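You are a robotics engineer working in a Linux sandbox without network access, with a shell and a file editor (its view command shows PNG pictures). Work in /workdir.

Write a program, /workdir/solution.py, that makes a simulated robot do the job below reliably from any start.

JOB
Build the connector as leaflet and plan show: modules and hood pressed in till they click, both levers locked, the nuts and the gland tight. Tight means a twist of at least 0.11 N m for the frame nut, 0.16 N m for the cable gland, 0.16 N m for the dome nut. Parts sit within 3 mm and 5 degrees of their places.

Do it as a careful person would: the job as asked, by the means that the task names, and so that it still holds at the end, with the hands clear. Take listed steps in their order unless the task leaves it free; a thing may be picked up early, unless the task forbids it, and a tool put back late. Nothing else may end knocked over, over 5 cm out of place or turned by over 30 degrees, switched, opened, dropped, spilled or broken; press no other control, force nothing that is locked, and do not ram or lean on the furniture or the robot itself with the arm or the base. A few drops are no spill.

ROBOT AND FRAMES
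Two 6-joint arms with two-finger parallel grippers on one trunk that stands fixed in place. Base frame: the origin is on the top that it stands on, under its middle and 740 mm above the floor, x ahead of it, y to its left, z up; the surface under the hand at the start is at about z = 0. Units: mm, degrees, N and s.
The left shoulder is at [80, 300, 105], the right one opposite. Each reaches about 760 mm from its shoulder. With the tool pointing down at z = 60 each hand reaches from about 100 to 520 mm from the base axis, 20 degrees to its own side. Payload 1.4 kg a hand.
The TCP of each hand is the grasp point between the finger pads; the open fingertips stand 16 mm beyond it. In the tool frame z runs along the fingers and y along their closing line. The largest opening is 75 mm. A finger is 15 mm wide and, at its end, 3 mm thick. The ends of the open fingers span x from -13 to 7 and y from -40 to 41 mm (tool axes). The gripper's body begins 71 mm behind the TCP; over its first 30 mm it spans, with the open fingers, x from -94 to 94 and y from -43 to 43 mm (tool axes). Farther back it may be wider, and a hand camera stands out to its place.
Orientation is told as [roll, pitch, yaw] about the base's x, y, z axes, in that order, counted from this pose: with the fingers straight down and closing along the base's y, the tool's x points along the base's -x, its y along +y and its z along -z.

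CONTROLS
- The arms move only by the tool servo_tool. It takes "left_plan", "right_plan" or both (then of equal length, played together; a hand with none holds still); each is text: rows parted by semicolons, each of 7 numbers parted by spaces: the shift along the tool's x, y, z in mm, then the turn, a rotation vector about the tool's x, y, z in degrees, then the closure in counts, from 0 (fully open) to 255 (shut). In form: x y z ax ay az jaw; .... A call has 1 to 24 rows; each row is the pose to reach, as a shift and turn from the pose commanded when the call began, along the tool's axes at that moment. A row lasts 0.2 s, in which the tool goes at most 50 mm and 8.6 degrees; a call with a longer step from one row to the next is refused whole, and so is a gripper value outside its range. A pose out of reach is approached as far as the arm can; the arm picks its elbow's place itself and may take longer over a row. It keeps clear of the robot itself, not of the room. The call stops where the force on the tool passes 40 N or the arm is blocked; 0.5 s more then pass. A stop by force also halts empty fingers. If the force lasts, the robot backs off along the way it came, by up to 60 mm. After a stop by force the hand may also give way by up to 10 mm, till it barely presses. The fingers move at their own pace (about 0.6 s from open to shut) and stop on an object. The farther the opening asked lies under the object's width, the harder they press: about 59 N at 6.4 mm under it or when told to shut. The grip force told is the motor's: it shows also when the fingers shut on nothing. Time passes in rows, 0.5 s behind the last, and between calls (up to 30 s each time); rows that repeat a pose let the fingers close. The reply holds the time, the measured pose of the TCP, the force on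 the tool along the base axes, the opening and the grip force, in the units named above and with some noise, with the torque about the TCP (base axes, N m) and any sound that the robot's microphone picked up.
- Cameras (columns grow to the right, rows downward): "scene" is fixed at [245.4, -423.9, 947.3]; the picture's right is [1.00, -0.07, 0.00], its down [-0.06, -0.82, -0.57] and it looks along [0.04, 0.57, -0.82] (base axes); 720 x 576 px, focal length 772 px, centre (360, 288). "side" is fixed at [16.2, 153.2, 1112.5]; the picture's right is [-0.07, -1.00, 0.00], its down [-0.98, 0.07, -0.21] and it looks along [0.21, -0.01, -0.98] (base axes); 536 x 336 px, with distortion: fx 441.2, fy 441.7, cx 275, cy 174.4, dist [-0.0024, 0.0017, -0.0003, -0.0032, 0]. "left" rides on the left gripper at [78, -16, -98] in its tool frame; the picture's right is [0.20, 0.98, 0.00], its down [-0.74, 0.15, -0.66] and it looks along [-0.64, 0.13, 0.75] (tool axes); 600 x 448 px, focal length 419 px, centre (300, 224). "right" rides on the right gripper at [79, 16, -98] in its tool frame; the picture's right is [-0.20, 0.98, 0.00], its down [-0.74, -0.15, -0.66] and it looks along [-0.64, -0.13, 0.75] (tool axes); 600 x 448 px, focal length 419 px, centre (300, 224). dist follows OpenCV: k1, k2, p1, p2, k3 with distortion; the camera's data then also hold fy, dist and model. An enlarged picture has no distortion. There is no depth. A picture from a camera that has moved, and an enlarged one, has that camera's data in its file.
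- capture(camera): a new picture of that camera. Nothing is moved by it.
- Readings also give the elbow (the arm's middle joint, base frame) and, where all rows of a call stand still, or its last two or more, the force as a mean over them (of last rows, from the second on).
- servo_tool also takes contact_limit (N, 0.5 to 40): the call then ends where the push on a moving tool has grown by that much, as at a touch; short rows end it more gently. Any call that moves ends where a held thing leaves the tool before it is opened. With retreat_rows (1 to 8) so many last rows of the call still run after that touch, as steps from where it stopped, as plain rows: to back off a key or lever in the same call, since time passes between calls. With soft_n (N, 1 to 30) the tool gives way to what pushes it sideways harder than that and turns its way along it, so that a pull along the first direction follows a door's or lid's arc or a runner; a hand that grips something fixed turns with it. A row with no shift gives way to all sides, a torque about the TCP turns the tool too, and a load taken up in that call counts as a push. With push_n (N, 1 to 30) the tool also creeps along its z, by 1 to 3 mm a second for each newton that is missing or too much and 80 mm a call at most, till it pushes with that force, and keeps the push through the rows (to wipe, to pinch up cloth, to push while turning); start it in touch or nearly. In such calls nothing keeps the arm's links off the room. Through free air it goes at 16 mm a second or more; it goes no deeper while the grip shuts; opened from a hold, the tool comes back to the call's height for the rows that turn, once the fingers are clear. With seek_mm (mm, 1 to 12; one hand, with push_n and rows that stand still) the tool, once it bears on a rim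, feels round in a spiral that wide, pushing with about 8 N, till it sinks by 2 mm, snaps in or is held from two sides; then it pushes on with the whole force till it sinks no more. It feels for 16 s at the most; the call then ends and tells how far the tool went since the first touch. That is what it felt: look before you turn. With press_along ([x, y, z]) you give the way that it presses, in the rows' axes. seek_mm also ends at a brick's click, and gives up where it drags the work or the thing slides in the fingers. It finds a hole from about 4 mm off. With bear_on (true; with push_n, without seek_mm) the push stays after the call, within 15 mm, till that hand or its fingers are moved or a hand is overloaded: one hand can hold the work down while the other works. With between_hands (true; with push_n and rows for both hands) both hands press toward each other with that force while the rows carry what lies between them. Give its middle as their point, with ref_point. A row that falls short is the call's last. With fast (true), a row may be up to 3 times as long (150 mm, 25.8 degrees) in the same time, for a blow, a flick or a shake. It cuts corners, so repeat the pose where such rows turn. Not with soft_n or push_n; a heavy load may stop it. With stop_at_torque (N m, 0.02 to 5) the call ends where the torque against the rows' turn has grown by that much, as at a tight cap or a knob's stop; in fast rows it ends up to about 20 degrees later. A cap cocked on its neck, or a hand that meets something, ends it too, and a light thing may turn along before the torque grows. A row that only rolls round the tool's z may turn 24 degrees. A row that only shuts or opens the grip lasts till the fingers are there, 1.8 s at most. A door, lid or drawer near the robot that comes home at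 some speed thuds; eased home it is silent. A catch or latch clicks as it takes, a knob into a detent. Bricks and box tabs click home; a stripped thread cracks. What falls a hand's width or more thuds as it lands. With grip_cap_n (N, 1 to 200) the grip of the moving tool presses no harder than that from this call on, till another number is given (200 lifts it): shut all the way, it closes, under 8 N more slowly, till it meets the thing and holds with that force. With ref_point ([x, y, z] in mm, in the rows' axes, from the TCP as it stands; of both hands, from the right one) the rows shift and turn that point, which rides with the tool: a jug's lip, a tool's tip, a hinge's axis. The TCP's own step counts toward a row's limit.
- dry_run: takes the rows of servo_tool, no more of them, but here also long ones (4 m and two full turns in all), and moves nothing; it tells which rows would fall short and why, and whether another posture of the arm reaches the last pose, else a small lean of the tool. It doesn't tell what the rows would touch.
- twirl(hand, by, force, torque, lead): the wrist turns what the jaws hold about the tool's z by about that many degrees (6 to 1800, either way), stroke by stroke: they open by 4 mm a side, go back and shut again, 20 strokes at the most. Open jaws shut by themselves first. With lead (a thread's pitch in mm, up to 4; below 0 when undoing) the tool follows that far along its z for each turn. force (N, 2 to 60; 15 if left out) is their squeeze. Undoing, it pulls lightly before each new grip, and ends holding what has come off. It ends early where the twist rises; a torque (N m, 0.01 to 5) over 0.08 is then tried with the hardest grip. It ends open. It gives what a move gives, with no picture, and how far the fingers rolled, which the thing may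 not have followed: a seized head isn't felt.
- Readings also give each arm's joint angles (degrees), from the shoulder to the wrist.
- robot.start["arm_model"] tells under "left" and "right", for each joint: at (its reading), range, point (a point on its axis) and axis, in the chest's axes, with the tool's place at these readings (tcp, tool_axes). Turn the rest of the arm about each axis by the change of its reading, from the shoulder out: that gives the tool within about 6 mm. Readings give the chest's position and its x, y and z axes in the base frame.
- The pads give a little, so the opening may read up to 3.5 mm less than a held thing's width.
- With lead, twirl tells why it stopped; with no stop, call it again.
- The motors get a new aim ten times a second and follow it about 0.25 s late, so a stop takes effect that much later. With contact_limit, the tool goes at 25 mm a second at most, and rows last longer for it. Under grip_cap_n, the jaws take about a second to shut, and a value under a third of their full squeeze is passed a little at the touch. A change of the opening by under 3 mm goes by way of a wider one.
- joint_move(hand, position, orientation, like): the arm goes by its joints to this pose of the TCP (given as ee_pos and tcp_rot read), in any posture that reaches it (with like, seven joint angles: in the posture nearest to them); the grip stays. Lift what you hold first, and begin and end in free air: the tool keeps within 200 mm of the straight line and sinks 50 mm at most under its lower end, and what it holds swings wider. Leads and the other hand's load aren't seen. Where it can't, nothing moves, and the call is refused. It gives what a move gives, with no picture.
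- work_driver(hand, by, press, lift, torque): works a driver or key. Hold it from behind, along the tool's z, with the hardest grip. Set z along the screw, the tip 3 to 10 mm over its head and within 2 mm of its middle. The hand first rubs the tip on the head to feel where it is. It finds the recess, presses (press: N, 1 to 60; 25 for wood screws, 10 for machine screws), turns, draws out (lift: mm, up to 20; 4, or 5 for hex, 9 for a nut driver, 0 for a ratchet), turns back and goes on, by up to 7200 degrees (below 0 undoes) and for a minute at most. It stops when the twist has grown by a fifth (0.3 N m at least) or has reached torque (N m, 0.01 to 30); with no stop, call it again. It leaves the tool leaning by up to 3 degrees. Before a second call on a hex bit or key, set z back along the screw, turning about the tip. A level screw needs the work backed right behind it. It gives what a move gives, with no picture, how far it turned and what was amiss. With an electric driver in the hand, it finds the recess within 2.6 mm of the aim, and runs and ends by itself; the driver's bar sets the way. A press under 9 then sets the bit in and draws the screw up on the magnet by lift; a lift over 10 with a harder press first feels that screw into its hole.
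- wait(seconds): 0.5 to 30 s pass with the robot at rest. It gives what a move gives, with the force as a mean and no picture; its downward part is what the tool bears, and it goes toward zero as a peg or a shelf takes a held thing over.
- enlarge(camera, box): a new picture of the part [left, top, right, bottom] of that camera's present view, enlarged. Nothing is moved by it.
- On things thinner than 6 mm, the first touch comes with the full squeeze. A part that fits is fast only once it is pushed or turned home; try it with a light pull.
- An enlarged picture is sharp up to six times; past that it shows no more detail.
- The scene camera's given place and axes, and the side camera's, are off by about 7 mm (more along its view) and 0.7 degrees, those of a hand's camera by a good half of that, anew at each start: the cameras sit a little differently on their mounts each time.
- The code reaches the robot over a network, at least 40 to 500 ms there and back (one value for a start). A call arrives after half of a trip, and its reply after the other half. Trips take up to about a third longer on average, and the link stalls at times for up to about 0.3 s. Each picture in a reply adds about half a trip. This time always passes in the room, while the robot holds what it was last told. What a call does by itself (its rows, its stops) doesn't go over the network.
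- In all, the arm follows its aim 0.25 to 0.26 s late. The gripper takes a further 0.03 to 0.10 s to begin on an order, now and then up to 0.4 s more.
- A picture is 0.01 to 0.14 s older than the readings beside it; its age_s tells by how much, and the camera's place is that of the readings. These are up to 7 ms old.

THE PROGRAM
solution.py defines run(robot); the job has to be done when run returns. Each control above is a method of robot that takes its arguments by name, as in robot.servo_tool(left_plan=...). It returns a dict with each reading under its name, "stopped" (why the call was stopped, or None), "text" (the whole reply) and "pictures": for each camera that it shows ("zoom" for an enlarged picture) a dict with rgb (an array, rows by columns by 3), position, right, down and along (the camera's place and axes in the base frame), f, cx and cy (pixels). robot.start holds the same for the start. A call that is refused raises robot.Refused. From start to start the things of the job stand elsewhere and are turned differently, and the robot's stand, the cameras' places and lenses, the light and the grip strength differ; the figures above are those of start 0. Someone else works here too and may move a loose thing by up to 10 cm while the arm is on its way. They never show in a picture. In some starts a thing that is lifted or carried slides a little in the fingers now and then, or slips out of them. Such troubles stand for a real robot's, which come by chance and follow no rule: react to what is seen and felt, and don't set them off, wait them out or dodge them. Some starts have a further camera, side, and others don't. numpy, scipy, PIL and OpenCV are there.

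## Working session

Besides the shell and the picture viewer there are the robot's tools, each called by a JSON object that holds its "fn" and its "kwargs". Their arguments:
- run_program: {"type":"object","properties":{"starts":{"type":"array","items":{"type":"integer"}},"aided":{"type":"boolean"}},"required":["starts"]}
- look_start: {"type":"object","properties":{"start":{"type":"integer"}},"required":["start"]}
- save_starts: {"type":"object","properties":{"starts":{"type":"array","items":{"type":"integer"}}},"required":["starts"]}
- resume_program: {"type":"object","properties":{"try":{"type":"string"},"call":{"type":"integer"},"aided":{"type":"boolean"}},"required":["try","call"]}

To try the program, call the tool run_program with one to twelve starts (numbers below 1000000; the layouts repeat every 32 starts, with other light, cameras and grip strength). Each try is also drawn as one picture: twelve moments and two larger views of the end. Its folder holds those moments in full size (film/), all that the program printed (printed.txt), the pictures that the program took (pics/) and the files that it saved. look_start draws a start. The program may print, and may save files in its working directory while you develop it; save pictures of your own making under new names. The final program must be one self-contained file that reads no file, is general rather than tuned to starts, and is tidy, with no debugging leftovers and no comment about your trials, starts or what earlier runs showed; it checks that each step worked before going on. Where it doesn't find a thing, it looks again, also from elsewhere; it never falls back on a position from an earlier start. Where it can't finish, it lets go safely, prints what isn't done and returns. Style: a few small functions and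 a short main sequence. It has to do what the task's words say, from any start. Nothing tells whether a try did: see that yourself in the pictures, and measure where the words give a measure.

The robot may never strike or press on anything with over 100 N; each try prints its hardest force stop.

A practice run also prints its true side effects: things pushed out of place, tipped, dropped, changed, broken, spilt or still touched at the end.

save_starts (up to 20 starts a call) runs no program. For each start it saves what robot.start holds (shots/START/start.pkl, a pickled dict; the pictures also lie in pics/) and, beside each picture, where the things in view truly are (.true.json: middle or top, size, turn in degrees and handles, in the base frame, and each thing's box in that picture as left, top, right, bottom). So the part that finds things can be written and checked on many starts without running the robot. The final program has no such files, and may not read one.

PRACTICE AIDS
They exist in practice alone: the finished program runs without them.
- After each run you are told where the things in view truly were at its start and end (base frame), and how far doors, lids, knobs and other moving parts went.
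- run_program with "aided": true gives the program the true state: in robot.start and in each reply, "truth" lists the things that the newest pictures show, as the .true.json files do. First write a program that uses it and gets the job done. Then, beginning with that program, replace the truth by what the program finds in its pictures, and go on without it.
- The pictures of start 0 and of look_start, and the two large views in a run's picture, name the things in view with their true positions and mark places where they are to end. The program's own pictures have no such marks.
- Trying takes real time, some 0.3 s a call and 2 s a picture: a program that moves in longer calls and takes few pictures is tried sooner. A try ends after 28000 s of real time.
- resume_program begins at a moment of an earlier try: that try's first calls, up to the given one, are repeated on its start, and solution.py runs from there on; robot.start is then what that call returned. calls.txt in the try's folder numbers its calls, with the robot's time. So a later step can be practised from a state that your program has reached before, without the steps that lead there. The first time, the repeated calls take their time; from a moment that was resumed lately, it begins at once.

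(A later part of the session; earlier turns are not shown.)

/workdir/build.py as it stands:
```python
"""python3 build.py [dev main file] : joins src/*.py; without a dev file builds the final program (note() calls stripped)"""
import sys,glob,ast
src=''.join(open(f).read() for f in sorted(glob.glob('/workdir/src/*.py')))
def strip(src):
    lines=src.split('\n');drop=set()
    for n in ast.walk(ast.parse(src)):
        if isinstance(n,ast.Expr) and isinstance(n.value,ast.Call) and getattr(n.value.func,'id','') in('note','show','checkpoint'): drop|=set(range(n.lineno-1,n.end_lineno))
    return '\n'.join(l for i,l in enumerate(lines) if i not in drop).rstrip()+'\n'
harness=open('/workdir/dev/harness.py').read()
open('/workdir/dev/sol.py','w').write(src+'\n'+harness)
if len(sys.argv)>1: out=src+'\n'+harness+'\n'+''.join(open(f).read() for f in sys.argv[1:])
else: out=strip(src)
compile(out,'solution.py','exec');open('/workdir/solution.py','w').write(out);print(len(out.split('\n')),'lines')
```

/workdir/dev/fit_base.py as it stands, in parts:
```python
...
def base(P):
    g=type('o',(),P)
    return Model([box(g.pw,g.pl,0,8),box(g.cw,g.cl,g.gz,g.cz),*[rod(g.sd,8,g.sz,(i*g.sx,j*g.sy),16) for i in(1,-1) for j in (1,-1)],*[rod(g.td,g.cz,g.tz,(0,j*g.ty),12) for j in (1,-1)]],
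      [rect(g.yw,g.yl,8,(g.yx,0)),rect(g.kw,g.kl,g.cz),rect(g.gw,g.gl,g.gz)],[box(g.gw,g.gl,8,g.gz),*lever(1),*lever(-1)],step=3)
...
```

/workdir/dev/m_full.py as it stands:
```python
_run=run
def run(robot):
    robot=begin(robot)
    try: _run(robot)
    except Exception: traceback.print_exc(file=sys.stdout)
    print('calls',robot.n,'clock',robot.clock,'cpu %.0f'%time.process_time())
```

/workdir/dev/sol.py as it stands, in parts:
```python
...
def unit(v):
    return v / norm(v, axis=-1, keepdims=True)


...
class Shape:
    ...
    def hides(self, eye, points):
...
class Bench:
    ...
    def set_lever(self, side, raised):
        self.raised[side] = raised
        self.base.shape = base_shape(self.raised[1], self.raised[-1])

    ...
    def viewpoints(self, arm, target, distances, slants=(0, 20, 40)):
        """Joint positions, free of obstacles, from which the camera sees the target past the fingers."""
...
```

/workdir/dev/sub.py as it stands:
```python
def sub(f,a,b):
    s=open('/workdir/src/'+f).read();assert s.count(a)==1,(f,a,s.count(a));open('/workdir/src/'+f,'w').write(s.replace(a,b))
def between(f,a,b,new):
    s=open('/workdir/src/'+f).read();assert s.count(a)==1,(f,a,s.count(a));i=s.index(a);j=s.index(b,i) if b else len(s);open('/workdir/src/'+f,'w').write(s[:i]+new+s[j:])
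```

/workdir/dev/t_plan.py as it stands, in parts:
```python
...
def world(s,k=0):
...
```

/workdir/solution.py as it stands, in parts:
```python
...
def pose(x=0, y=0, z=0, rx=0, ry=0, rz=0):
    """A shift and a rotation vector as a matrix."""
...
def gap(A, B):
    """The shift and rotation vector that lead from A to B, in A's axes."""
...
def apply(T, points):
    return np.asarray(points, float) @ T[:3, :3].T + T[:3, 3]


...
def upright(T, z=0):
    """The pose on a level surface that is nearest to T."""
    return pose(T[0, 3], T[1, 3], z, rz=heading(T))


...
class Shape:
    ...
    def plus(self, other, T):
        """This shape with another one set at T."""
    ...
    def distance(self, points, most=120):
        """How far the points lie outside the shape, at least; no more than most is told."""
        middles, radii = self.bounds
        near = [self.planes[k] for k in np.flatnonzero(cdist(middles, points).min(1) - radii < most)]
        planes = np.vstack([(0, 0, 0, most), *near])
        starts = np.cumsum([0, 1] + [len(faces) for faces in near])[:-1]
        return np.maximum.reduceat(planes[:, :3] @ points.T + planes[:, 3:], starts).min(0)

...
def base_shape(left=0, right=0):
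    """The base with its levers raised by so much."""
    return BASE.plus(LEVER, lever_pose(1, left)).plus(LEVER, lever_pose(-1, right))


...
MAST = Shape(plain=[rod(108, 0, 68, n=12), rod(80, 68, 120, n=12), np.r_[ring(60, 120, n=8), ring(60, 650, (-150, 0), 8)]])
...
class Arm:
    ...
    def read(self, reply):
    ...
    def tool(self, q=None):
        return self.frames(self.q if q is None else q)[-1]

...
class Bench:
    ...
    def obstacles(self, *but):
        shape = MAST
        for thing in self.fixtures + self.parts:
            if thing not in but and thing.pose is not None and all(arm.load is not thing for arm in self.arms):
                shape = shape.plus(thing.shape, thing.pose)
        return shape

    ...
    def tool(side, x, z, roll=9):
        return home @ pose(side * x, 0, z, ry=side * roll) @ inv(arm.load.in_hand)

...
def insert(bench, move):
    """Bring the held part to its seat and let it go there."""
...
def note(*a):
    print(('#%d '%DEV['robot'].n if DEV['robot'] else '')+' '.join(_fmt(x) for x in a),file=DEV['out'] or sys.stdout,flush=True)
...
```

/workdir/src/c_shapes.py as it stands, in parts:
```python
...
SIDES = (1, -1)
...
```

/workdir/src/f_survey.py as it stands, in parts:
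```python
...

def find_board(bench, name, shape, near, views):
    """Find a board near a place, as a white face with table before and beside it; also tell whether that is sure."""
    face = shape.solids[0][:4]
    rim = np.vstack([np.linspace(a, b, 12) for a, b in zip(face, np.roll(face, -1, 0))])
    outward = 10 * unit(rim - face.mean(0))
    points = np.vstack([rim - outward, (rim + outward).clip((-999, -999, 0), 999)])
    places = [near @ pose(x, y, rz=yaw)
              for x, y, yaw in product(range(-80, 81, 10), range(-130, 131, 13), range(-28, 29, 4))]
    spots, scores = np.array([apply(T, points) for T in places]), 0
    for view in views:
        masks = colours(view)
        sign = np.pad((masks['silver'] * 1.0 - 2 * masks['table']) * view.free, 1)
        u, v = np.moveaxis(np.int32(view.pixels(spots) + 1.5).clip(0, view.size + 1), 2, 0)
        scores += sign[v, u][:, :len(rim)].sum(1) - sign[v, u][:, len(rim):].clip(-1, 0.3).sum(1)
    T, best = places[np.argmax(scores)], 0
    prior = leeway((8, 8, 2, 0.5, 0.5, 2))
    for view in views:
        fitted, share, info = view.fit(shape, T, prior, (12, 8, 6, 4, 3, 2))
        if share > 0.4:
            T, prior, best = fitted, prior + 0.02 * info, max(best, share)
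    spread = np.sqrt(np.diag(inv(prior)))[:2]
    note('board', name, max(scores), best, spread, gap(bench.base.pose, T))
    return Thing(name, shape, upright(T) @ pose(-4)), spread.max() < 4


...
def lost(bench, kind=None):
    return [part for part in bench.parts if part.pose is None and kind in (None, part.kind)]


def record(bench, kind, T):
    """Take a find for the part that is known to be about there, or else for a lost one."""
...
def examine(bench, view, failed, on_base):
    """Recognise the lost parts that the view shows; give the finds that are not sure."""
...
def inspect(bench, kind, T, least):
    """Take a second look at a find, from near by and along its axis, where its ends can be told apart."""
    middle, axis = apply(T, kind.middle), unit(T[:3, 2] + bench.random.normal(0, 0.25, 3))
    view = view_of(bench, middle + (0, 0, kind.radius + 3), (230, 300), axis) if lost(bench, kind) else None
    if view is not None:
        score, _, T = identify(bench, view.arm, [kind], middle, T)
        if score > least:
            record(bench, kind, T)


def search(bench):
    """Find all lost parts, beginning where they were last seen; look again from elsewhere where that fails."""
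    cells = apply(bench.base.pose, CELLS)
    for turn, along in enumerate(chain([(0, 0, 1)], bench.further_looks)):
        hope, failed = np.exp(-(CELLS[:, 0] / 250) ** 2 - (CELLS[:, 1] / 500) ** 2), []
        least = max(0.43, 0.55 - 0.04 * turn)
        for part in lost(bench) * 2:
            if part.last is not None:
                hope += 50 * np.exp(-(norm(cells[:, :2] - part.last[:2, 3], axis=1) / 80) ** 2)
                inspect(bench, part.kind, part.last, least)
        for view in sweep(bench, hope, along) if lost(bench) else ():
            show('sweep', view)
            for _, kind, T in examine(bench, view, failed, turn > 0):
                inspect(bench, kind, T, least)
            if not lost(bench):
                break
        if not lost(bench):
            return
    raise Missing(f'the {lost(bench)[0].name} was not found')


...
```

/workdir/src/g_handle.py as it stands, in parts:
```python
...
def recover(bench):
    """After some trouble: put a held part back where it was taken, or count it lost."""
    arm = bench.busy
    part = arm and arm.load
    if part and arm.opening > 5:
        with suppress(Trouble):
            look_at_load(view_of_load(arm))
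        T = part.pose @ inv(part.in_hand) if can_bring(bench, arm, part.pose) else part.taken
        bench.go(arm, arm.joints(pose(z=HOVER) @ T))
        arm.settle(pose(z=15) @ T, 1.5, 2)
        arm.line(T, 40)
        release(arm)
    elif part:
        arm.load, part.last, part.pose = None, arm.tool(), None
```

```bash
cd /workdir && cp -r src src_062b && python3 - <<'E'
import sys
sys.path.insert(0,'dev')
from sub import *
sub('g_handle.py',"""        arm.load, part.last, part.pose = None, arm.tool(), None
""","""        T = arm.tool() @ part.in_hand
        fall = np.linspace(T[:3, 3], T[:3, 3] * (1, 1, 0), 99)
        part.last = upright(T, fall[np.argmax(bench.obstacles().distance(fall) < 1), 2])
        arm.load = part.pose = None
""")
sub('g_handle.py',"put a held part back where it was taken, or count it lost.","put a held part back where it was taken, or count it lost below the hand.")
sub('f_survey.py',"""            for _, kind, T in examine(bench, view, failed, turn > 0):
                inspect(bench, kind, T, least)
""","""            for score, kind, T in examine(bench, view, failed, turn > 0):
                inspect(bench, kind, T, least - np.clip(score - 0.6, 0, 0.1))
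""")
sub('f_survey.py',"""        if score > least:
            record(bench, kind, T)
""","""        plain = kind.colour == 'brass' and bench.base.shape.distance(apply(inv(bench.base.pose), [middle])) > 20
        if score > (0.4 if plain else least):  # away from the base, nothing else looks like brass
            record(bench, kind, T)
""")
E
python3 build.py && python3 -m pyflakes solution.py 2>&1 | head; awk 'length>125' solution.py | wc -l; awk '{print length}' solution.py | sort -n | tail -3; grep -n "note\|show(\|checkpoint\|DEV\|truth\|open(" solution.py; cat src/b_view.py
```

```text
1993 lines
python3.13: No module named pyflakes
1
125
125
128
# ---------------------------------------------------------------- pictures

class View:
    """A hand camera's picture, with the camera's pose and the shapes that hide parts of it."""

    def __init__(self, picture, camera):
        self.rgb, self.f, self.camera = picture['rgb'], picture['f'], camera
        self.centre = np.array([picture['cx'], picture['cy']]) - 0.5
        self.size = np.array(self.rgb.shape[1::-1])
        self.tone = cv2.GaussianBlur(np.sqrt(self.rgb.astype(np.float32) * 255), (0, 0), 0.8)
        self.free = np.ones(self.rgb.shape[:2], bool)
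        self.hiders = Shape()

    @property
    def eye(self):
        return self.camera[:3, 3]

    def shrunk(self, by):
        """The same view with fewer pixels."""
        cx, cy = (self.centre + 0.5) / by
        small = cv2.resize(self.rgb, None, fx=1 / by, fy=1 / by, interpolation=cv2.INTER_AREA)
        view = View({'rgb': small, 'f': self.f / by, 'cx': cx, 'cy': cy}, self.camera)
        view.free, view.hiders = cv2.resize(np.uint8(self.free), view.size) > 0, self.hiders
        return view

    def pixels(self, points):
        p = (points - self.eye) @ self.camera[:3, :3]
        return p[..., :2] / np.maximum(p[..., 2:], 1) * self.f + self.centre

    def ground(self, pixel, z=0):
        """Where a pixel's ray reaches the height z."""
        ray = self.camera[:3, :3] @ (*(pixel - self.centre), self.f)
        return self.eye + ray * (z - self.eye[2]) / min(ray[2], -10)

    def cover(self, shape, T=np.eye(4), grow=0):
        """The pixels that a shape covers."""
        mask, seen = np.zeros(self.free.shape, np.uint8), inv(self.camera) @ T
        for solid in shape.solids:
            p = apply(seen, solid)
            ahead, behind = p[p[:, 2] > 30], p[p[:, 2] <= 30, None]
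            if len(ahead):
                cuts = ahead + (behind - ahead) * (30 - ahead[:, 2:]) / (behind - ahead)[..., 2:]
                p = np.vstack([ahead, *cuts])
                corners = (p[:, :2] / p[:, 2:] * self.f + self.centre).clip(-9000, 9000)
                cv2.fillConvexPoly(mask, cv2.convexHull(corners.round().astype(np.int32)), 1)
        return cv2.dilate(mask, np.ones((2 * grow + 1,) * 2, np.uint8)) > 0

    def edges(self, shape, T):
        """The shape's edge points that no solid hides."""
        edges = shape.outline(apply(inv(T), self.eye))
        return edges[~self.hiders.hides(self.eye, apply(T, edges[:, :3]))]

    def samples(self, edges, T):
        """Those of the edge points that are in the picture: as they are, as pixels, and the normals there."""
        points = apply(T, edges[:, :3])
        at = self.pixels(points)
        along = self.pixels(points + 0.1 * edges[:, 3:6] @ T[:3, :3].T) - at
        ok = (at > 3).all(1) & (at < self.size - 4).all(1)
        ok &= norm(along, axis=1) * norm(points - self.eye, axis=1) / self.f > 0.02
        ok[ok] = self.free[at[ok, 1].astype(int), at[ok, 0].astype(int)]
        return edges[ok, :3], at[ok], unit(along[ok])[:, ::-1] * [1, -1]

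    def match(self, at, normals, reach):
        """How far along each normal the picture's nearest clear edge lies, and how sure that is."""
        steps = np.arange(-reach - 2, reach + 3)
        line = at[:, None] + steps[None, :, None] * normals[:, None]
        aside = (normals[:, ::-1] * [1, -1])[:, None]
        tones = sum(cv2.remap(self.tone, np.float32(line + side * aside), None, cv2.INTER_LINEAR,
                              borderMode=cv2.BORDER_REPLICATE) for side in (-1.2, 0, 1.2))
        slope = np.sqrt((tones[:, 2:] - tones[:, :-2]) ** 2 @ np.ones(3)) / 6
        a, b, c = slope[:, :-2], slope[:, 1:-1], slope[:, 2:]
        merit = ((b >= a) & (b > c)) * b / (b + 8) * np.exp(-0.7 * (steps[2:-2] / reach) ** 2)
        best = np.arange(len(at)), merit.argmax(1)
        a, b, c = a[best], b[best], c[best]
        offset = best[1] - reach + np.clip(0.5 * (a - c) / np.minimum(a - 2 * b + c, -1e-6), -0.5, 0.5)
        return offset, np.where(merit[best] > 0, b * b / (b * b + 25), 0)

    @cached_property
    def slopes(self):
        """The products of the picture's slopes: xx, xy and yy."""
        gx, gy = (cv2.Sobel(self.tone, -1, i, 1 - i, scale=1 / 8) for i in (1, 0))
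        return [square @ np.ones(3, np.float32) for square in (gx * gx, gx * gy, gy * gy)]

    @cached_property
    def edge_maps(self):
        """How strong an edge there is near each pixel, for twelve directions."""
        xx, xy, yy = self.slopes
        power, spread = (xx + yy) / (xx + yy + 30) * self.free, cv2.magnitude(xx - yy, 2 * xy) + 1e-6
        cosine, sine, maps = (xx - yy) / spread, 2 * xy / spread, []
        for k in range(12):
            facing = cv2.addWeighted(cosine, math.cos(k * math.pi / 6) / 2, sine, math.sin(k * math.pi / 6) / 2, 0.5)
            maps.append(cv2.GaussianBlur(cv2.dilate(power * cv2.pow(facing, 8), np.ones((3, 3))), (0, 0), 1.2))
        return np.array(maps)

    def slide(self, shape, T, reach, plane=np.eye(4)):
        """Shift the shape along the plane's x and y, by reach at most, till its edges fit best; give score and pose."""
        points, _, normals = self.samples(self.edges(shape, T), T)
        if len(points) < 10:
            return 0, T
        keep = np.linspace(0, len(points) - 1, min(len(points), 100)).astype(int)
        bins = np.int32(np.round(np.arctan2(normals[keep, 1], normals[keep, 0]) * 12 / np.pi)) % 12
        steps = np.linspace(-reach, reach, int(0.7 * reach * self.f / norm(T[:3, 3] - self.eye)) | 3)
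        shifts = np.stack(np.meshgrid(steps, steps), -1).reshape(-1, 2) @ plane[:3, :2].T
        x, y, z = np.float32(shifts @ self.camera[:3, :3]).T[..., None] + np.float32(
            apply(inv(self.camera) @ T, points[keep])).T[:, None]
        u, v = (np.int32(w / z * np.float32(self.f) + np.float32(c + 0.5)).clip(0, n - 1)
                for w, c, n in zip((x, y), self.centre, self.size.tolist()))
        scores = self.edge_maps.take((bins * self.size[1] + v) * self.size[0] + u).mean(1)
        return scores.max(), pose(*shifts[scores.argmax()]) @ T

    def fit(self, shape, T, prior, reaches=(8, 6, 4, 3, 2, 2), home=None):
        """Fit the shape's edges, held to home (else T) by the information matrix prior.

        Gives the pose, the share of the edges that were found and the picture's information on the pose.
        """
        home = T if home is None else home
        for turn, reach in enumerate(reaches):
            if turn % 3 == 0:
                edges = self.edges(shape, T)
            points, at, normals = self.samples(edges, T)
            if len(points) < 10:
                return T, 0, np.zeros((6, 6))
            offset, sure = self.match(at, normals, reach)
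            seen = inv(self.camera) @ T
            p = apply(seen, points)
            shift = np.column_stack([normals, -(normals * p[:, :2]).sum(1) / p[:, 2]]) * self.f / p[:, 2:] @ seen[:3, :3]
            J, x, pull = np.hstack([shift, np.radians(np.cross(points, shift))]), np.zeros(6), prior @ gap(home, T)
            for _ in range(4):
                weight = sure / (1 + ((offset - J @ x) / (0.3 * reach)) ** 2) ** 2 / (0.7 * reach) ** 2
                info = J.T * weight @ J
                x = np.linalg.solve(info + prior, J.T * weight @ offset - pull)
            T = T @ pose(*x)
        return T, (sure * np.exp(-((offset - J @ x) / 1.2) ** 2)).sum() / (len(offset) + 5), info


def detail(image):
    """An image without its grain and its slow shading."""
    return cv2.GaussianBlur(np.float32(image), (0, 0), 0.8) - cv2.GaussianBlur(np.float32(image), (0, 0), 2.5)


def leeway(sigmas, T=np.eye(4)):
    """The information matrix for a pose T whose shifts and turns, in the outer axes, have these spreads."""
    turn = np.zeros((6, 6))
    turn[:3, :3] = turn[3:, 3:] = T[:3, :3]
    return turn.T / np.square(sigmas) @ turn
```

```bash
cd /workdir && awk 'length>125' solution.py; cat > dev/lint.py <<'E'
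import ast,re,collections
src=open('/workdir/solution.py').read();t=ast.parse(src)
words=collections.Counter(re.findall(r'[A-Za-z_]\w*',src))
for n in ast.walk(t):
    if isinstance(n,(ast.FunctionDef,ast.ClassDef)) and words[n.name]<2 and not n.name.startswith('__'): print('unused def',n.name)
    if isinstance(n,(ast.Import,ast.ImportFrom)):
        for a in n.names:
            if words[(a.asname or a.name)]<2: print('unused import',a.name)
    if isinstance(n,ast.FunctionDef):
        st={x.id for x in ast.walk(n) if isinstance(x,ast.Name) and isinstance(x.ctx,ast.Store)}|{a.arg for a in n.args.args}
        ld={x.id for x in ast.walk(n) if isinstance(x,ast.Name) and isinstance(x.ctx,ast.Load)}
        if st-ld-{'_','self'}: print('unused local',n.name,st-ld-{'_','self'})
for n in t.body:
    if isinstance(n,ast.Assign):
        for x in ast.walk(n):
            if isinstance(x,ast.Name) and isinstance(x.ctx,ast.Store) and words[x.id]<2: print('unused global',x.id)
at=collections.Counter(x.attr for x in ast.walk(t) if isinstance(x,ast.Attribute) and isinstance(x.ctx,ast.Load))
for x in ast.walk(t):
    if isinstance(x,ast.Attribute) and isinstance(x.ctx,ast.Store) and not at[x.attr]: print('unused attr',x.attr)
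print(sorted(((n.end_lineno-n.lineno+1,n.name) for n in ast.walk(t) if isinstance(n,ast.FunctionDef)),reverse=True)[:6])
E
python3 dev/lint.py; python3 - <<'E'
import sys,pickle
sys.path.insert(0,'/workdir')
import solution as S, numpy as np
# the new expressions
sh=S.MAST.plus(S.TABLE,S.pose()).plus(S.base_shape(),S.pose(283,0))
for T in (S.pose(283,0,150,rx=20),S.pose(400,200,150,ry=80)):
    fall=np.linspace(T[:3,3],T[:3,3]*(1,1,0),99)
    print(S.upright(T,fall[np.argmax(sh.distance(fall)<1),2])[:3,3])
print(bool(S.base_shape().distance(S.apply(S.pose(),[np.array([100.,0,8])]))>20))
E
```

```text
FINGER = np.array([(14.5, -5.9, 0, 2.8), (-12.4, -29.2, 0.8, 7.6), (-45, -58.9, 3, 21.2), (-56, -94, 3, 30), (-66, -94, 3, 37)])
unused local find_board {'bench'}
[(42, 'way'), (32, 'take'), (30, 'calibrate'), (28, 'lift'), (23, 'fit'), (23, 'examine')]
[283.           0.          65.81632653]
[400. 200.   0.]
True
```

```bash
cd /workdir && python3 - <<'E'
import sys
sys.path.insert(0,'dev')
from sub import *
sub('f_survey.py',"def find_board(bench, name, shape, near, views):","def find_board(name, shape, near, views):")
sub('f_survey.py',"note('board', name, max(scores), best, spread, gap(bench.base.pose, T))","note('board', name, max(scores), best, spread, gap(near, T))")
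sub('f_survey.py',"find_board(bench, name, shape, near, views)","find_board(name, shape, near, views)")
sub('c_shapes.py',"FINGER = np.array([(14.5, -5.9, 0, 2.8), (-12.4, -29.2, 0.8, 7.6), (-45, -58.9, 3, 21.2), (-56, -94, 3, 30), (-66, -94, 3, 37)])",
"FINGER = np.array([(14.5, -5.9, 0, 2.8), (-12.4, -29.2, 0.8, 7.6), (-45, -58.9, 3, 21.2), (-56, -94, 3, 30),\n                   (-66, -94, 3, 37)])")
E
python3 build.py && python3 dev/lint.py; cp solution.py dev/final_063.py; cp -r src src_063
```

```text
1994 lines
[(42, 'way'), (32, 'take'), (30, 'calibrate'), (28, 'lift'), (23, 'fit'), (23, 'examine')]
```

{"fn": "run_program", "kwargs": {"starts": [224,229,235,239,243,253]}}

```text
start 224: the simulator could not run this start; take another

start 229: the simulator could not run this start; take another

start 235: the simulator could not run this start; take another

start 239: the simulator could not run this start; take another

start 243: the simulator could not run this start; take another

start 253: the simulator could not run this start; take another
```

```bash
cd /workdir; ls -lt runs | head -12; df -h /workdir /tmp | cat; free -g; nproc; uptime
```

```text
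total 1092
drwxr-xr-x 4 agent agent 20480 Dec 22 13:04 062_start200
drwxr-xr-x 4 agent agent 20480 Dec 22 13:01 062_start202
drwxr-xr-x 4 agent agent 12288 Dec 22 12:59 062_start195
drwxr-xr-x 2 agent agent 69632 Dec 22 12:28 061_start201
drwxr-xr-x 2 agent agent 12288 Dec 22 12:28 061_start190
drwxr-xr-x 2 agent agent 12288 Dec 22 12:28 061_start193
drwxr-xr-x 2 agent agent 12288 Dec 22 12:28 061_start196
drwxr-xr-x 2 agent agent 12288 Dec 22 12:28 061_start218
drwxr-xr-x 2 agent agent 12288 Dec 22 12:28 061_start199
drwxr-xr-x 2 agent agent 20480 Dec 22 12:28 060_start186
drwxr-xr-x 2 agent agent 12288 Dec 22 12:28 060_start211
Filesystem      Size  Used Avail Use% Mounted on
/dev/vda        252G  6.1G   76G   8% /
/dev/vda        252G  6.1G   76G   8% /
               total        used        free      shared  buff/cache   available
Mem:               3           0           3           0           0           3
Swap:              0           0           0
2
 13:21:12 up 55 min,  0 users,  load average: 0.74, 1.73, 1.35
```

{"fn": "run_program", "kwargs": {"starts": [225,230,236]}}

```text
start 225: the program ran to its end; ended at 1615 s after 816 calls; force stops 0; side effects: none; picture: runs/064_start225/film.png
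truly, at the start (base frame, mm): module frame middle [405.0, 67.0, 11.0], turned -45.0 degrees; sealing bung middle [421.0, -320.0, 20.0], turned 7.0 degrees; frame nut middle [146.0, 326.0, 13.0], turned -74.0 degrees; frame nut middle [429.0, 292.0, 13.0], turned -30.0 degrees; power module middle [193.0, -273.0, 18.0], turned -33.0 degrees; air module middle [356.0, -203.0, 18.0], turned 62.0 degrees; signal module middle [96.0, -120.0, 18.0], turned 158.0 degrees; signal module middle [353.0, -62.0, 18.0], turned 178.0 degrees; air module middle [340.0, -373.0, 18.0], turned -143.0 degrees; power module middle [231.0, 22.0, 26.0], turned -28.0 degrees; connector hood middle [286.0, 259.0, 33.0], turned 100.0 degrees; cable gland middle [441.0, -114.0, 16.0], turned -117.0 degrees; dome nut middle [463.0, -193.0, 11.0], turned -33.0 degrees; module holder middle [263.0, -265.0, 9.0], turned -90.0 degrees; module plan middle [603.0, -255.0, 89.0], turned -88.0 degrees; right locking lever middle [283.0, -99.0, 41.0], turned to 35.0 degrees (shut 0.0, open 35.0)
truly, at the end (base frame, mm): module frame middle [283.0, -10.0, 67.0], turned -90.0 degrees; sealing bung middle [421.0, -320.0, 20.0], turned 7.0 degrees; frame nut middle [283.0, -73.0, 83.0], turned -106.0 degrees; frame nut middle [283.0, 53.0, 83.0], turned -137.0 degrees; power module middle [283.0, 33.0, 78.0], turned 90.0 degrees; air module middle [283.0, -35.0, 78.0], turned 90.0 degrees; signal module middle [283.0, -1.0, 78.0], turned 90.0 degrees; signal module middle [283.0, -18.0, 78.0], turned -90.0 degrees; air module middle [283.0, 16.0, 78.0], turned -90.0 degrees; power module middle [283.0, -52.0, 78.0], turned -90.0 degrees; connector hood middle [283.0, -10.0, 91.0], turned 90.0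 degrees; cable gland middle [441.0, -114.0, 16.0], turned -117.0 degrees; dome nut middle [463.0, -193.0, 11.0], turned -33.0 degrees
truly, parts that move: right locking lever turns from 0 (shut) to 35 (open) degrees: 35 at the start, 35 to 35 on the way, 35 at the end; left locking lever turns from 0 (shut) to 35 (open) degrees: 35 at the start, -0 to 35 on the way, -0 at the end
Trouble: a lever cannot be made out
Trouble: a lever cannot be made out
Trouble: a lever cannot be made out
Trouble: a lever cannot be made out
Trouble: a lever cannot be made out
Trouble: a lever cannot be made out
Trouble: a lever cannot be made out
Not done, as a lever cannot be made out: left lever, right lever, gland, bung, dome nut.

start 230: the program ran to its end; ended at 1368 s after 786 calls; force stops 0; side effects: none; picture: runs/064_start230/film.png
truly, at the start (base frame, mm): module frame middle [233.0, 300.0, 11.0], turned 71.0 degrees; sealing bung middle [385.0, -2.0, 20.0], turned -143.0 degrees; frame nut middle [246.0, 476.0, 13.0], turned 48.0 degrees; frame nut middle [324.0, 487.0, 13.0], turned 9.0 degrees; power module middle [185.0, 78.0, 18.0], turned 3.0 degrees; air module middle [434.0, -170.0, 18.0], turned 10.0 degrees; signal module middle [365.0, 23.0, 7.0], turned 110.0 degrees; signal module middle [98.0, -123.0, 18.0], turned -111.0 degrees; air module middle [119.0, -37.0, 18.0], turned 108.0 degrees; power module middle [420.0, -356.0, 18.0], turned -155.0 degrees; connector hood middle [369.0, 292.0, 33.0], turned -79.0 degrees; cable gland middle [282.0, -369.0, 16.0], turned -5.0 degrees; dome nut middle [344.0, -95.0, 11.0], turned 31.0 degrees; leaflet middle [559.0, 233.0, 133.0], turned -92.0 degrees; left locking lever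 middle [283.0, 179.0, 41.0], turned to 35.0 degrees (shut 0.0, open 35.0); module plan middle [553.0, -209.0, 89.0], turned -95.0 degrees
truly, at the end (base frame, mm): module frame middle [283.0, 90.0, 67.0], turned -90.0 degrees; sealing bung middle [385.0, -2.0, 20.0], turned -143.0 degrees; frame nut middle [283.0, 153.0, 83.0], turned -65.0 degrees; frame nut middle [283.0, 27.0, 83.0], turned -122.0 degrees; power module middle [283.0, 132.0, 78.0], turned 90.0 degrees; air module middle [283.0, 64.0, 78.0], turned 89.0 degrees; signal module middle [283.0, 81.0, 78.0], turned 90.0 degrees; signal module middle [283.0, 98.0, 78.0], turned -90.0 degrees; air module middle [283.0, 115.0, 78.0], turned 90.0 degrees; power module middle [283.0, 47.0, 78.0], turned -90.0 degrees; connector hood middle [283.0, 90.0, 91.0], turned -90.0 degrees; cable gland middle [282.0, -369.0, 16.0], turned -5.0 degrees; dome nut middle [344.0, -95.0, 11.0], turned 31.0 degrees; leaflet middle [559.0, 233.0, 133.0], turned -92.0 degrees
truly, parts that move: left locking lever turns from 0 (shut) to 35 (open) degrees: 35 at the start, -0 to 35 on the way, -0 at the end; right locking lever turns from 0 (shut) to 35 (open) degrees: 35 at the start, 35 to 35 on the way, 35 at the end
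Trouble: a lever cannot be made out
Trouble: a lever cannot be made out
Trouble: a lever cannot be made out
Trouble: a lever cannot be made out
Trouble: a lever cannot be made out
Trouble: a lever cannot be made out
Trouble: a lever cannot be made out
Not done, as a lever cannot be made out: left lever, right lever, gland, bung, dome nut.

start 236: the program ran to its end; ended at 1217 s after 804 calls; force stops 0; side effects: none; picture: runs/064_start236/film.png
truly, at the start (base frame, mm): module frame middle [101.0, 582.0, 11.0], turned 166.0 degrees; sealing bung middle [412.0, 315.0, 20.0], turned 22.0 degrees; frame nut middle [294.0, 634.0, 13.0], turned 36.0 degrees; frame nut middle [193.0, 407.0, 13.0], turned -52.0 degrees; power module middle [360.0, 117.0, 18.0], turned -89.0 degrees; air module middle [204.0, 327.0, 7.0], turned -11.0 degrees; signal module middle [284.0, -111.0, 18.0], turned 152.0 degrees; signal module middle [104.0, -4.0, 18.0], turned -113.0 degrees; air module middle [191.0, 46.0, 18.0], turned -129.0 degrees; power module middle [191.0, 168.0, 18.0], turned -17.0 degrees; connector hood middle [335.0, 512.0, 33.0], turned -16.0 degrees; cable gland middle [426.0, 157.0, 16.0], turned -79.0 degrees; dome nut middle [182.0, -59.0, 11.0], turned 127.0 degrees; left locking lever middle [283.0, 379.0, 41.0], turned to 35.0 degrees (shut 0.0, open 35.0); right locking lever middle [283.0, 201.0, 41.0], turned to 35.0 degrees (shut 0.0, open 35.0); leaflet middle [609.0, 467.0, 133.0], turned -85.0 degrees
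truly, at the end (base frame, mm): module frame middle [283.0, 290.0, 67.0], turned -90.0 degrees; sealing bung middle [412.0, 315.0, 20.0], turned 22.0 degrees; frame nut middle [283.0, 227.0, 83.0], turned -89.0 degrees; frame nut middle [283.0, 354.0, 83.0], turned -160.0 degrees; power module middle [283.0, 248.0, 78.0], turned -90.0 degrees; air module middle [283.0, 265.0, 78.0], turned -90.0 degrees; signal module middle [283.0, 282.0, 78.0], turned 90.0 degrees; signal module middle [283.0, 299.0, 78.0], turned 90.0 degrees; connector hood middle [283.0, 290.0, 91.0], turned -90.0 degrees; cable gland middle [426.0, 157.0, 16.0], turned -79.0 degrees; dome nut middle [182.0, -59.0, 11.0], turned 127.0 degrees
truly, parts that move: left locking lever turns from 0 (shut) to 35 (open) degrees: 35 at the start, -0 to 35 on the way, 0 at the end; right locking lever turns from 0 (shut) to 35 (open) degrees: 35 at the start, 35 to 35 on the way, 35 at the end
Trouble: a lever cannot be made out
Trouble: a lever cannot be made out
Trouble: a lever cannot be made out
Trouble: a lever cannot be made out
Trouble: a lever cannot be made out
Trouble: a lever cannot be made out
Trouble: a lever cannot be made out
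Not done, as a lever cannot be made out: left lever, right lever, gland, bung, dome nut.
```

```bash
cd /workdir; diff <(sed -n '/^def look_at_lever/,/^# ----.*the job/p' src_061/h_build.py) <(sed -n '/^def look_at_lever/,/^# ----.*the job/p' src/h_build.py); grep -h " lever " runs/061_start19*/dbg.txt | head -20; ls runs/064_start225; ls runs/064_start225/pics | tail -30; tail -5 runs/064_start225/calls.txt; ls -l --time-style=full-iso runs/064_start2*/calls.txt; ls -lt --time-style=full-iso runs/064_start225/pics | sed -n '2p;$p'
```

```text
7c7
<             base = look_at_work(bench, view)
---
>             base = look_at_work(bench, view, least=0)
14,16c14
<                 bench.raised[side] = max(fits)[1]
<                 bench.base.shape = base_shape(bench.raised[1], bench.raised[-1])
<                 return
---
>                 return max(fits)[1]
52,56c50,57
<     for _ in range(3):
<         bench.listen()
<         lift(bench, side)
<         look_at_lever(bench, side)
<         if bench.raised[side] > (29 if bench.heard('click') else 34):
---
>     """Lift a lever till it is heard and seen to be locked; once it has clicked, it is only looked at."""
>     for attempt in range(3):
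>         if not bench.heard('click'):
>             lift(bench, side)
>         if bench.heard('click'):
>             bench.set_lever(side, 35)
>         bench.set_lever(side, look_at_lever(bench, side))
>         if bench.raised[side] > (29 if attempt or bench.heard('click') else 34):
57a59
>         bench.listen()
#801 lever 1 [0.11 0.11 0.19 0.11 0.11 0.16 0.17 0.17 0.13 0.14 0.13 0.25 0.20 0.55 0.52]
#825 lever 1 [0.13 0.14 0.14 0.17 0.19 0.18 0.18 0.18 0.22 0.41 0.42 0.41 0.46 0.62 0.53]
#848 lever 1 [0.14 0.13 0.15 0.18 0.19 0.18 0.18 0.20 0.39 0.42 0.42 0.43 0.45 0.60 0.69]
#874 lever -1 [0.09 0.09 0.11 0.10 0.10 0.10 0.12 0.12 0.12 0.11 0.10 0.25 0.27 0.37 0.45]
#793 lever 1 [0.18 0.18 0.16 0.14 0.16 0.17 0.15 0.18 0.14 0.14 0.13 0.22 0.23 0.43 0.33]
#818 lever -1 [0.12 0.16 0.19 0.16 0.17 0.17 0.16 0.15 0.16 0.14 0.15 0.22 0.19 0.46 0.39]
#796 lever 1 [0.08 0.05 0.06 0.07 0.07 0.06 0.07 0.08 0.10 0.12 0.12 0.13 0.25 0.41 0.52]
#819 lever -1 [0.10 0.08 0.08 0.08 0.08 0.08 0.09 0.12 0.13 0.15 0.13 0.23 0.32 0.40 0.43]
#729 lever 1 [0.18 0.19 0.13 0.16 0.14 0.15 0.19 0.15 0.15 0.15 0.15 0.25 0.24 0.44 0.35]
#749 lever -1 [0.08 0.06 0.06 0.07 0.07 0.06 0.07 0.10 0.14 0.16 0.18 0.25 0.24 0.44 0.49]
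calls.txt
film
film.png
pics
printed.txt
solution.py
738_zoom.json
738_zoom.png
750_right.json
750_right.png
753_right.json
753_right.png
767_right.json
767_right.png
770_zoom.json
770_zoom.png
779_zoom.json
779_zoom.png
792_right.json
792_right.png
795_right.json
795_right.png
809_right.json
809_right.png
812_zoom.json
812_zoom.png
822_left.json
822_left.png
838_left.json
838_left.png
840_left.json
840_left.png
855_left.json
855_left.png
859_left.json
859_left.png
812 1602.3 s joint_move
813 1603.6 s servo_tool
814 1605.3 s servo_tool
815 1613.8 s servo_tool
816 1615.0 s servo_tool
-rw-r--r-- 1 agent agent 18552 1970-01-01 00:00:00.000000000 +0000 runs/064_start225/calls.txt
-rw-r--r-- 1 agent agent 17713 1970-01-01 00:00:00.000000000 +0000 runs/064_start230/calls.txt
-rw-r--r-- 1 agent agent 17987 1970-01-01 00:00:00.000000000 +0000 runs/064_start236/calls.txt
-rw-r--r-- 1 agent agent    193 1970-01-01 00:00:00.000000000 +0000 000_left.json
-rw-r--r-- 1 agent agent 296286 1970-01-01 00:00:00.000000000 +0000 859_left.png
```

```bash
cd /workdir && tail -32 runs/064_start225/calls.txt | awk '{printf "%s %s %s; ", $1,$2,$4}'; echo; sed -n 1,60p dev/t_plan.py; ls runs/061_start190 | grep -v jpg | head -30
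```

```text
785 1562.4 servo_tool; 786 1563.7 servo_tool; 787 1565.1 servo_tool; 788 1567.7 servo_tool; 789 1569.0 servo_tool; 790 1570.2 servo_tool; 791 1571.9 servo_tool; 792 1573.5 servo_tool; 793 1574.0 capture; 794 1576.3 servo_tool; 795 1581.3 servo_tool; 796 1581.8 capture; 797 1583.3 servo_tool; 798 1584.8 servo_tool; 799 1586.0 servo_tool; 800 1587.8 servo_tool; 801 1589.0 joint_move; 802 1590.2 servo_tool; 803 1591.4 servo_tool; 804 1592.6 servo_tool; 805 1593.9 servo_tool; 806 1595.1 servo_tool; 807 1596.3 servo_tool; 808 1597.5 servo_tool; 809 1598.7 servo_tool; 810 1599.9 servo_tool; 811 1601.1 servo_tool; 812 1602.3 joint_move; 813 1603.6 servo_tool; 814 1605.3 servo_tool; 815 1613.8 servo_tool; 816 1615.0 servo_tool; 
import sys;sys.path.insert(0,'/workdir/dev')
from sol import *
import sol
from multiprocessing import Pool
TRUTH=pickle.load(open('/workdir/truth_all.pkl','rb'))
DEV['out']=open('/dev/null','w')
class Done(Exception): pass
def stop(*a,**k): raise Done(a)
def world(s,k=0):
    R=type('R',(),dict(start=pickle.load(open(f'/workdir/shots/{s}/start.pkl','rb'))))
    rng=np.random.default_rng(100*s+k)
    b=Bench(R);B=true_base(s);b.base=Thing('base',base_shape(),B);b.holder=Thing('holder',HOLDER,B@pose(-20,-255,rz=90))
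    b.fixtures+=[b.base,b.holder,Thing('walls',WALLS,B)];b.permits=lambda *a:True;b.call_up=lambda a:setattr(b,'busy',a)
    for a in b.arms: a.table=1;a.q=PARKED;a.errors=rng.normal(0,ERRORS*.8)*(k>0)
    for t in TRUTH[s]:
        n=NAMES.get(t['name'],t['name'])
        if n in KINDS:
            K=KINDS[n];T=pose(*t['centre'][:2],max(0,t['foot_top_z'][0]),rz=t['yaw']-90*(n in('frame','hood')))
            if t['tilt']>40: T=T@pose(rz=180*((T[:3,0]@B[:3,0]*((T[:3,3]-B[:3,3])@B[:3,0])<0)+k))@K.laid(pose(ry=t['tilt']))
            b.parts.append(Part(K,T))
        if n in('leaflet','module plan'): b.fixtures.append(Thing(n,LEAFLET if n=='leaflet' else PLAN,pose(*t['centre'][:2],rz=t['yaw']+90)@pose(-t['size'][1]/2)))
    return b
def desc(m):
    a=m.part.pose@m.reach;g=m.arm.guard(m.arm.joints(a),m.jaws[1]);c=m.goal@m.grasp
    return '%s%d/%d%s'%(m.arm.name[0],round(slant(a)),round(slant(c)),('' if m.jaws[0]==m.part.kind.grips[0][0] else 'w%d'%m.jaws[0])+'s'*(m.jaws[1]-m.jaws[0]<7)+'[T]'*(m.jaws[1]-m.jaws[0]>12)+'[g%d]'%g*int(g<10))
def sim(s,k=0):
    b=world(s,k);out=[];t0=time.process_time();seen=set()
    for a in b.arms: a.set_jaws=stop;a.line=stop
    for label,f,*a in steps(b):
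        if label in seen: continue
        seen.add(label)
        if f is lock:
            side=a[0]
            try: lift(b,side)
            except Done: pass
            except Trouble: out.append('NOLEVER')
            b.raised[side]=35;b.base.shape=base_shape(b.raised[1],b.raised[-1]);continue
        name,seat=a;o=name[0]+name[-1]+':'
        for _ in range(8):
            parts=[p for p in b.parts if p.name==name and p.seat is None]
            if not parts: break
            part=max(parts,key=lambda part: part.pose[2, 2] - norm(part.pose[:3, 3] - b.base.pose[:3, 3]) / 999)
            try: m,last=next_move(b,part,seat,_<3)
            except Trouble: o+='FAIL';break
            o+=('[%s]'%m.part.name if m.part is not part else '')+desc(m)+'>'*(not last);m.part.pose=m.goal;b.busy=m.arm
            if last: break
        else: o+='LOOP'
        if not parts: b.parts.append(part:=Part(KINDS[name]))
        part.seat=seat;part.pose=b.base.pose@seat
        try:
            if name in THREADS:
                A,arc=widest_arc(b,part,*THREADS[name][1:]);o+='_SHORT%d'%len(arc)*(len(arc)<14);screw(b,part)
            elif name=='hood' or 'module' in name: press_home(b,part)
        except Done: pass
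        except Trouble as e: o+='NO(%s)'%e
        out.append(o.replace('l0/0','l').replace('r0/0','r'))
    print(s,k,' '.join(o for o in out if '[' in o or o.count('>')>1 or any(w in o for w in('FAIL','NO','LOOP','SHORT','/36','/45','[')) and o.count('>')!=1 or any(w in o for w in('FAIL','NO','LOOP','SHORT'))),'%.0fs'%(time.process_time()-t0),flush=True)
if __name__=='__main__':
    Pool(2).starmap(sim,[s if isinstance(s,tuple) else (s,) for s in eval(sys.argv[1])],1)
calls.txt
ck_00.pkl
ck_01.pkl
ck_02.pkl
ck_03.pkl
ck_04.pkl
ck_05.pkl
ck_06.pkl
ck_07.pkl
ck_08.pkl
ck_09.pkl
ck_10.pkl
ck_11.pkl
ck_12.pkl
ck_13.pkl
ck_14.pkl
ck_15.pkl
ck_16.pkl
dbg.txt
film.png
log.pkl
printed.txt
solution.py
```

View /workdir/runs/064_start225/film.png

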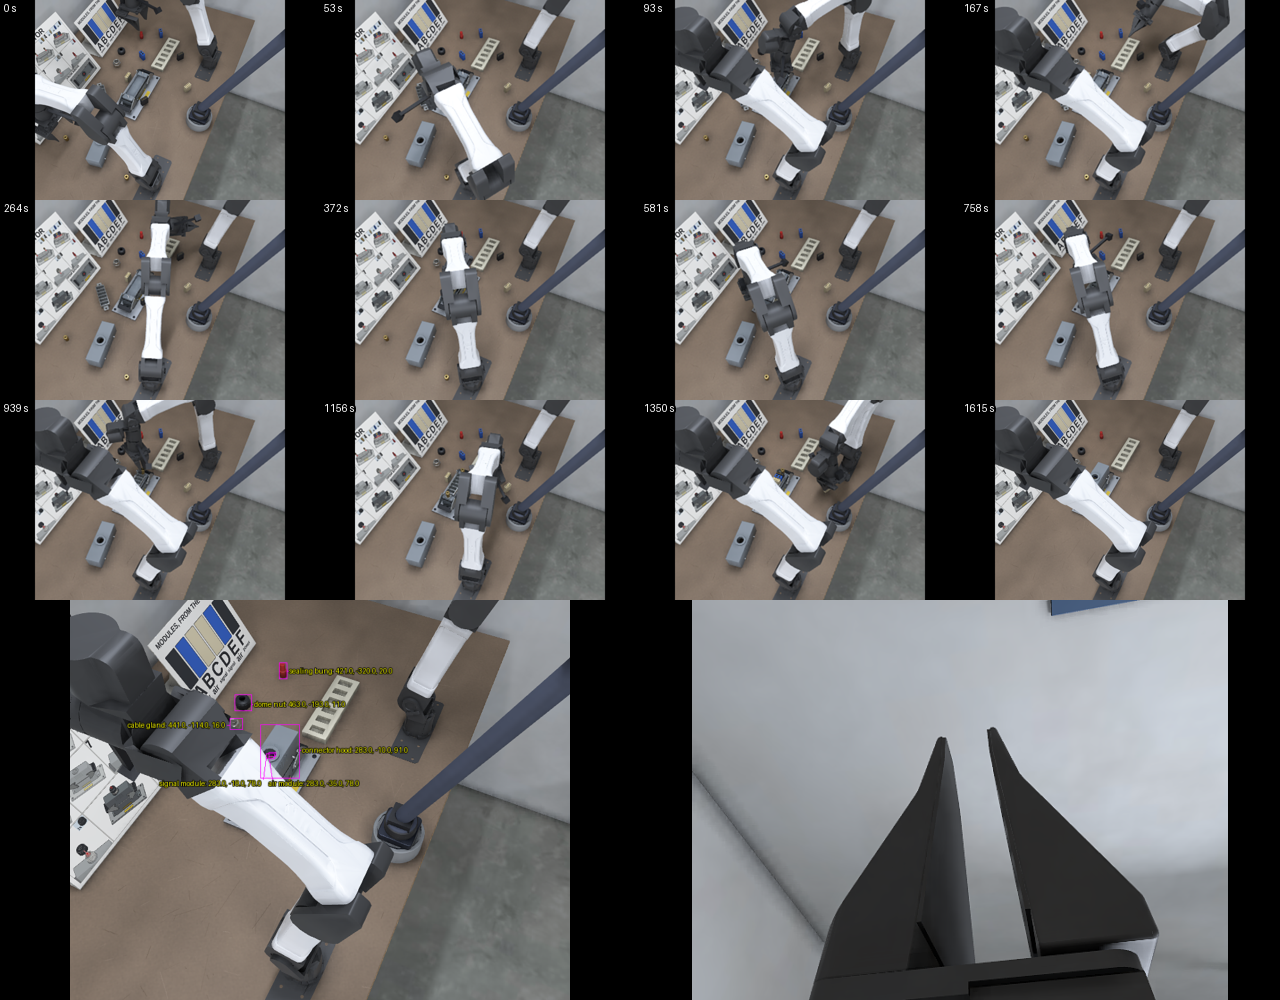

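```bash
cd /workdir && python3 build.py dev/m_full.py && cat > dev/t_lev.py <<'E'
import sys;sys.path.insert(0,'/workdir/dev')
from t_plan import *
def test(s):
    b=world(s,1)
    for p in b.parts:
        if p.name=='hood': p.seat=pose(z=58.5);p.pose=b.base.pose@p.seat
        elif p.name not in('gland','bung','dome nut'): p.pose=None
    out=[]
    for side in SIDES:
        for label,raised,x in (('old',0,0),('bug',35,0),('new',35,36)):
            b.set_lever(side,raised);ob=b.obstacles();o=label+':'
            for way in (-1,1):
                target=apply(b.base.pose,(x*np.sign(way),85*side,55));along=b.base.pose[:3,:3]@unit(np.array([way,.5*side,.9]))
                for arm in sorted(b.arms,key=lambda arm:-arm.side*target[1])[:1]:
                    eyes=[(arm.tool(q)@arm.mount)[:3,3] for q in b.viewpoints(arm,target,(230,290))]
                    eyes=[e for e in eyes if not ob.hides(e,target[None])[0]]
                    best=max(eyes,key=lambda e:unit(e-target)@along,default=None)
                    o+=' %d%s'%(len(eyes),'' if best is None else apply(inv(b.base.pose),best).round().astype(int).tolist())
            out.append(o)
    print(s,b.base.pose[1,3].round(),*out,sep='\n  ',flush=True)
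Pool(2).map(test,eval(sys.argv[1]),1)
E
time python3 dev/t_lev.py "[1,12,15,19]"
```

```text
2122 lines
12
  290.0
  old: 19[-105, 190, 231] 19[56, 141, 271]
  bug: 0 0
  new: 21[-141, 190, 231] 9[92, 141, 271]
  old: 25[-105, -190, 231] 25[56, -141, 271]
  bug: 0 0
  new: 23[-141, -190, 231] 11[92, -141, 271]
1
  -10.0
  old: 64[-105, 190, 231] 64[105, 190, 231]
  bug: 0 0
  new: 63[-141, 190, 231] 26[141, 190, 231]
  old: 59[-105, -190, 231] 59[105, -190, 231]
  bug: 0 0
  new: 62[-141, -190, 231] 24[141, -190, 231]
19
  290.0
  old: 17[-105, 190, 231] 17[56, 141, 271]
  bug: 0 0
  new: 14[-141, 190, 231] 7[92, 141, 271]
  old: 18[-132, -217, 277] 18[79, -85, 271]
  bug: 0 0
  new: 19[-141, -190, 231] 7[115, -85, 271]
15
  -231.0
  old: 48[-105, 190, 231] 48[56, 141, 271]
  bug: 0 0
  new: 45[-141, 190, 231] 19[92, 141, 271]
  old: 16[-105, -190, 231] 16[0, -164, 271]
  bug: 0 0
  new: 57[-141, -190, 231] 9[36, -164, 271]
real	0m6.017s
user	0m6.178s
sys	0m0.291s
```

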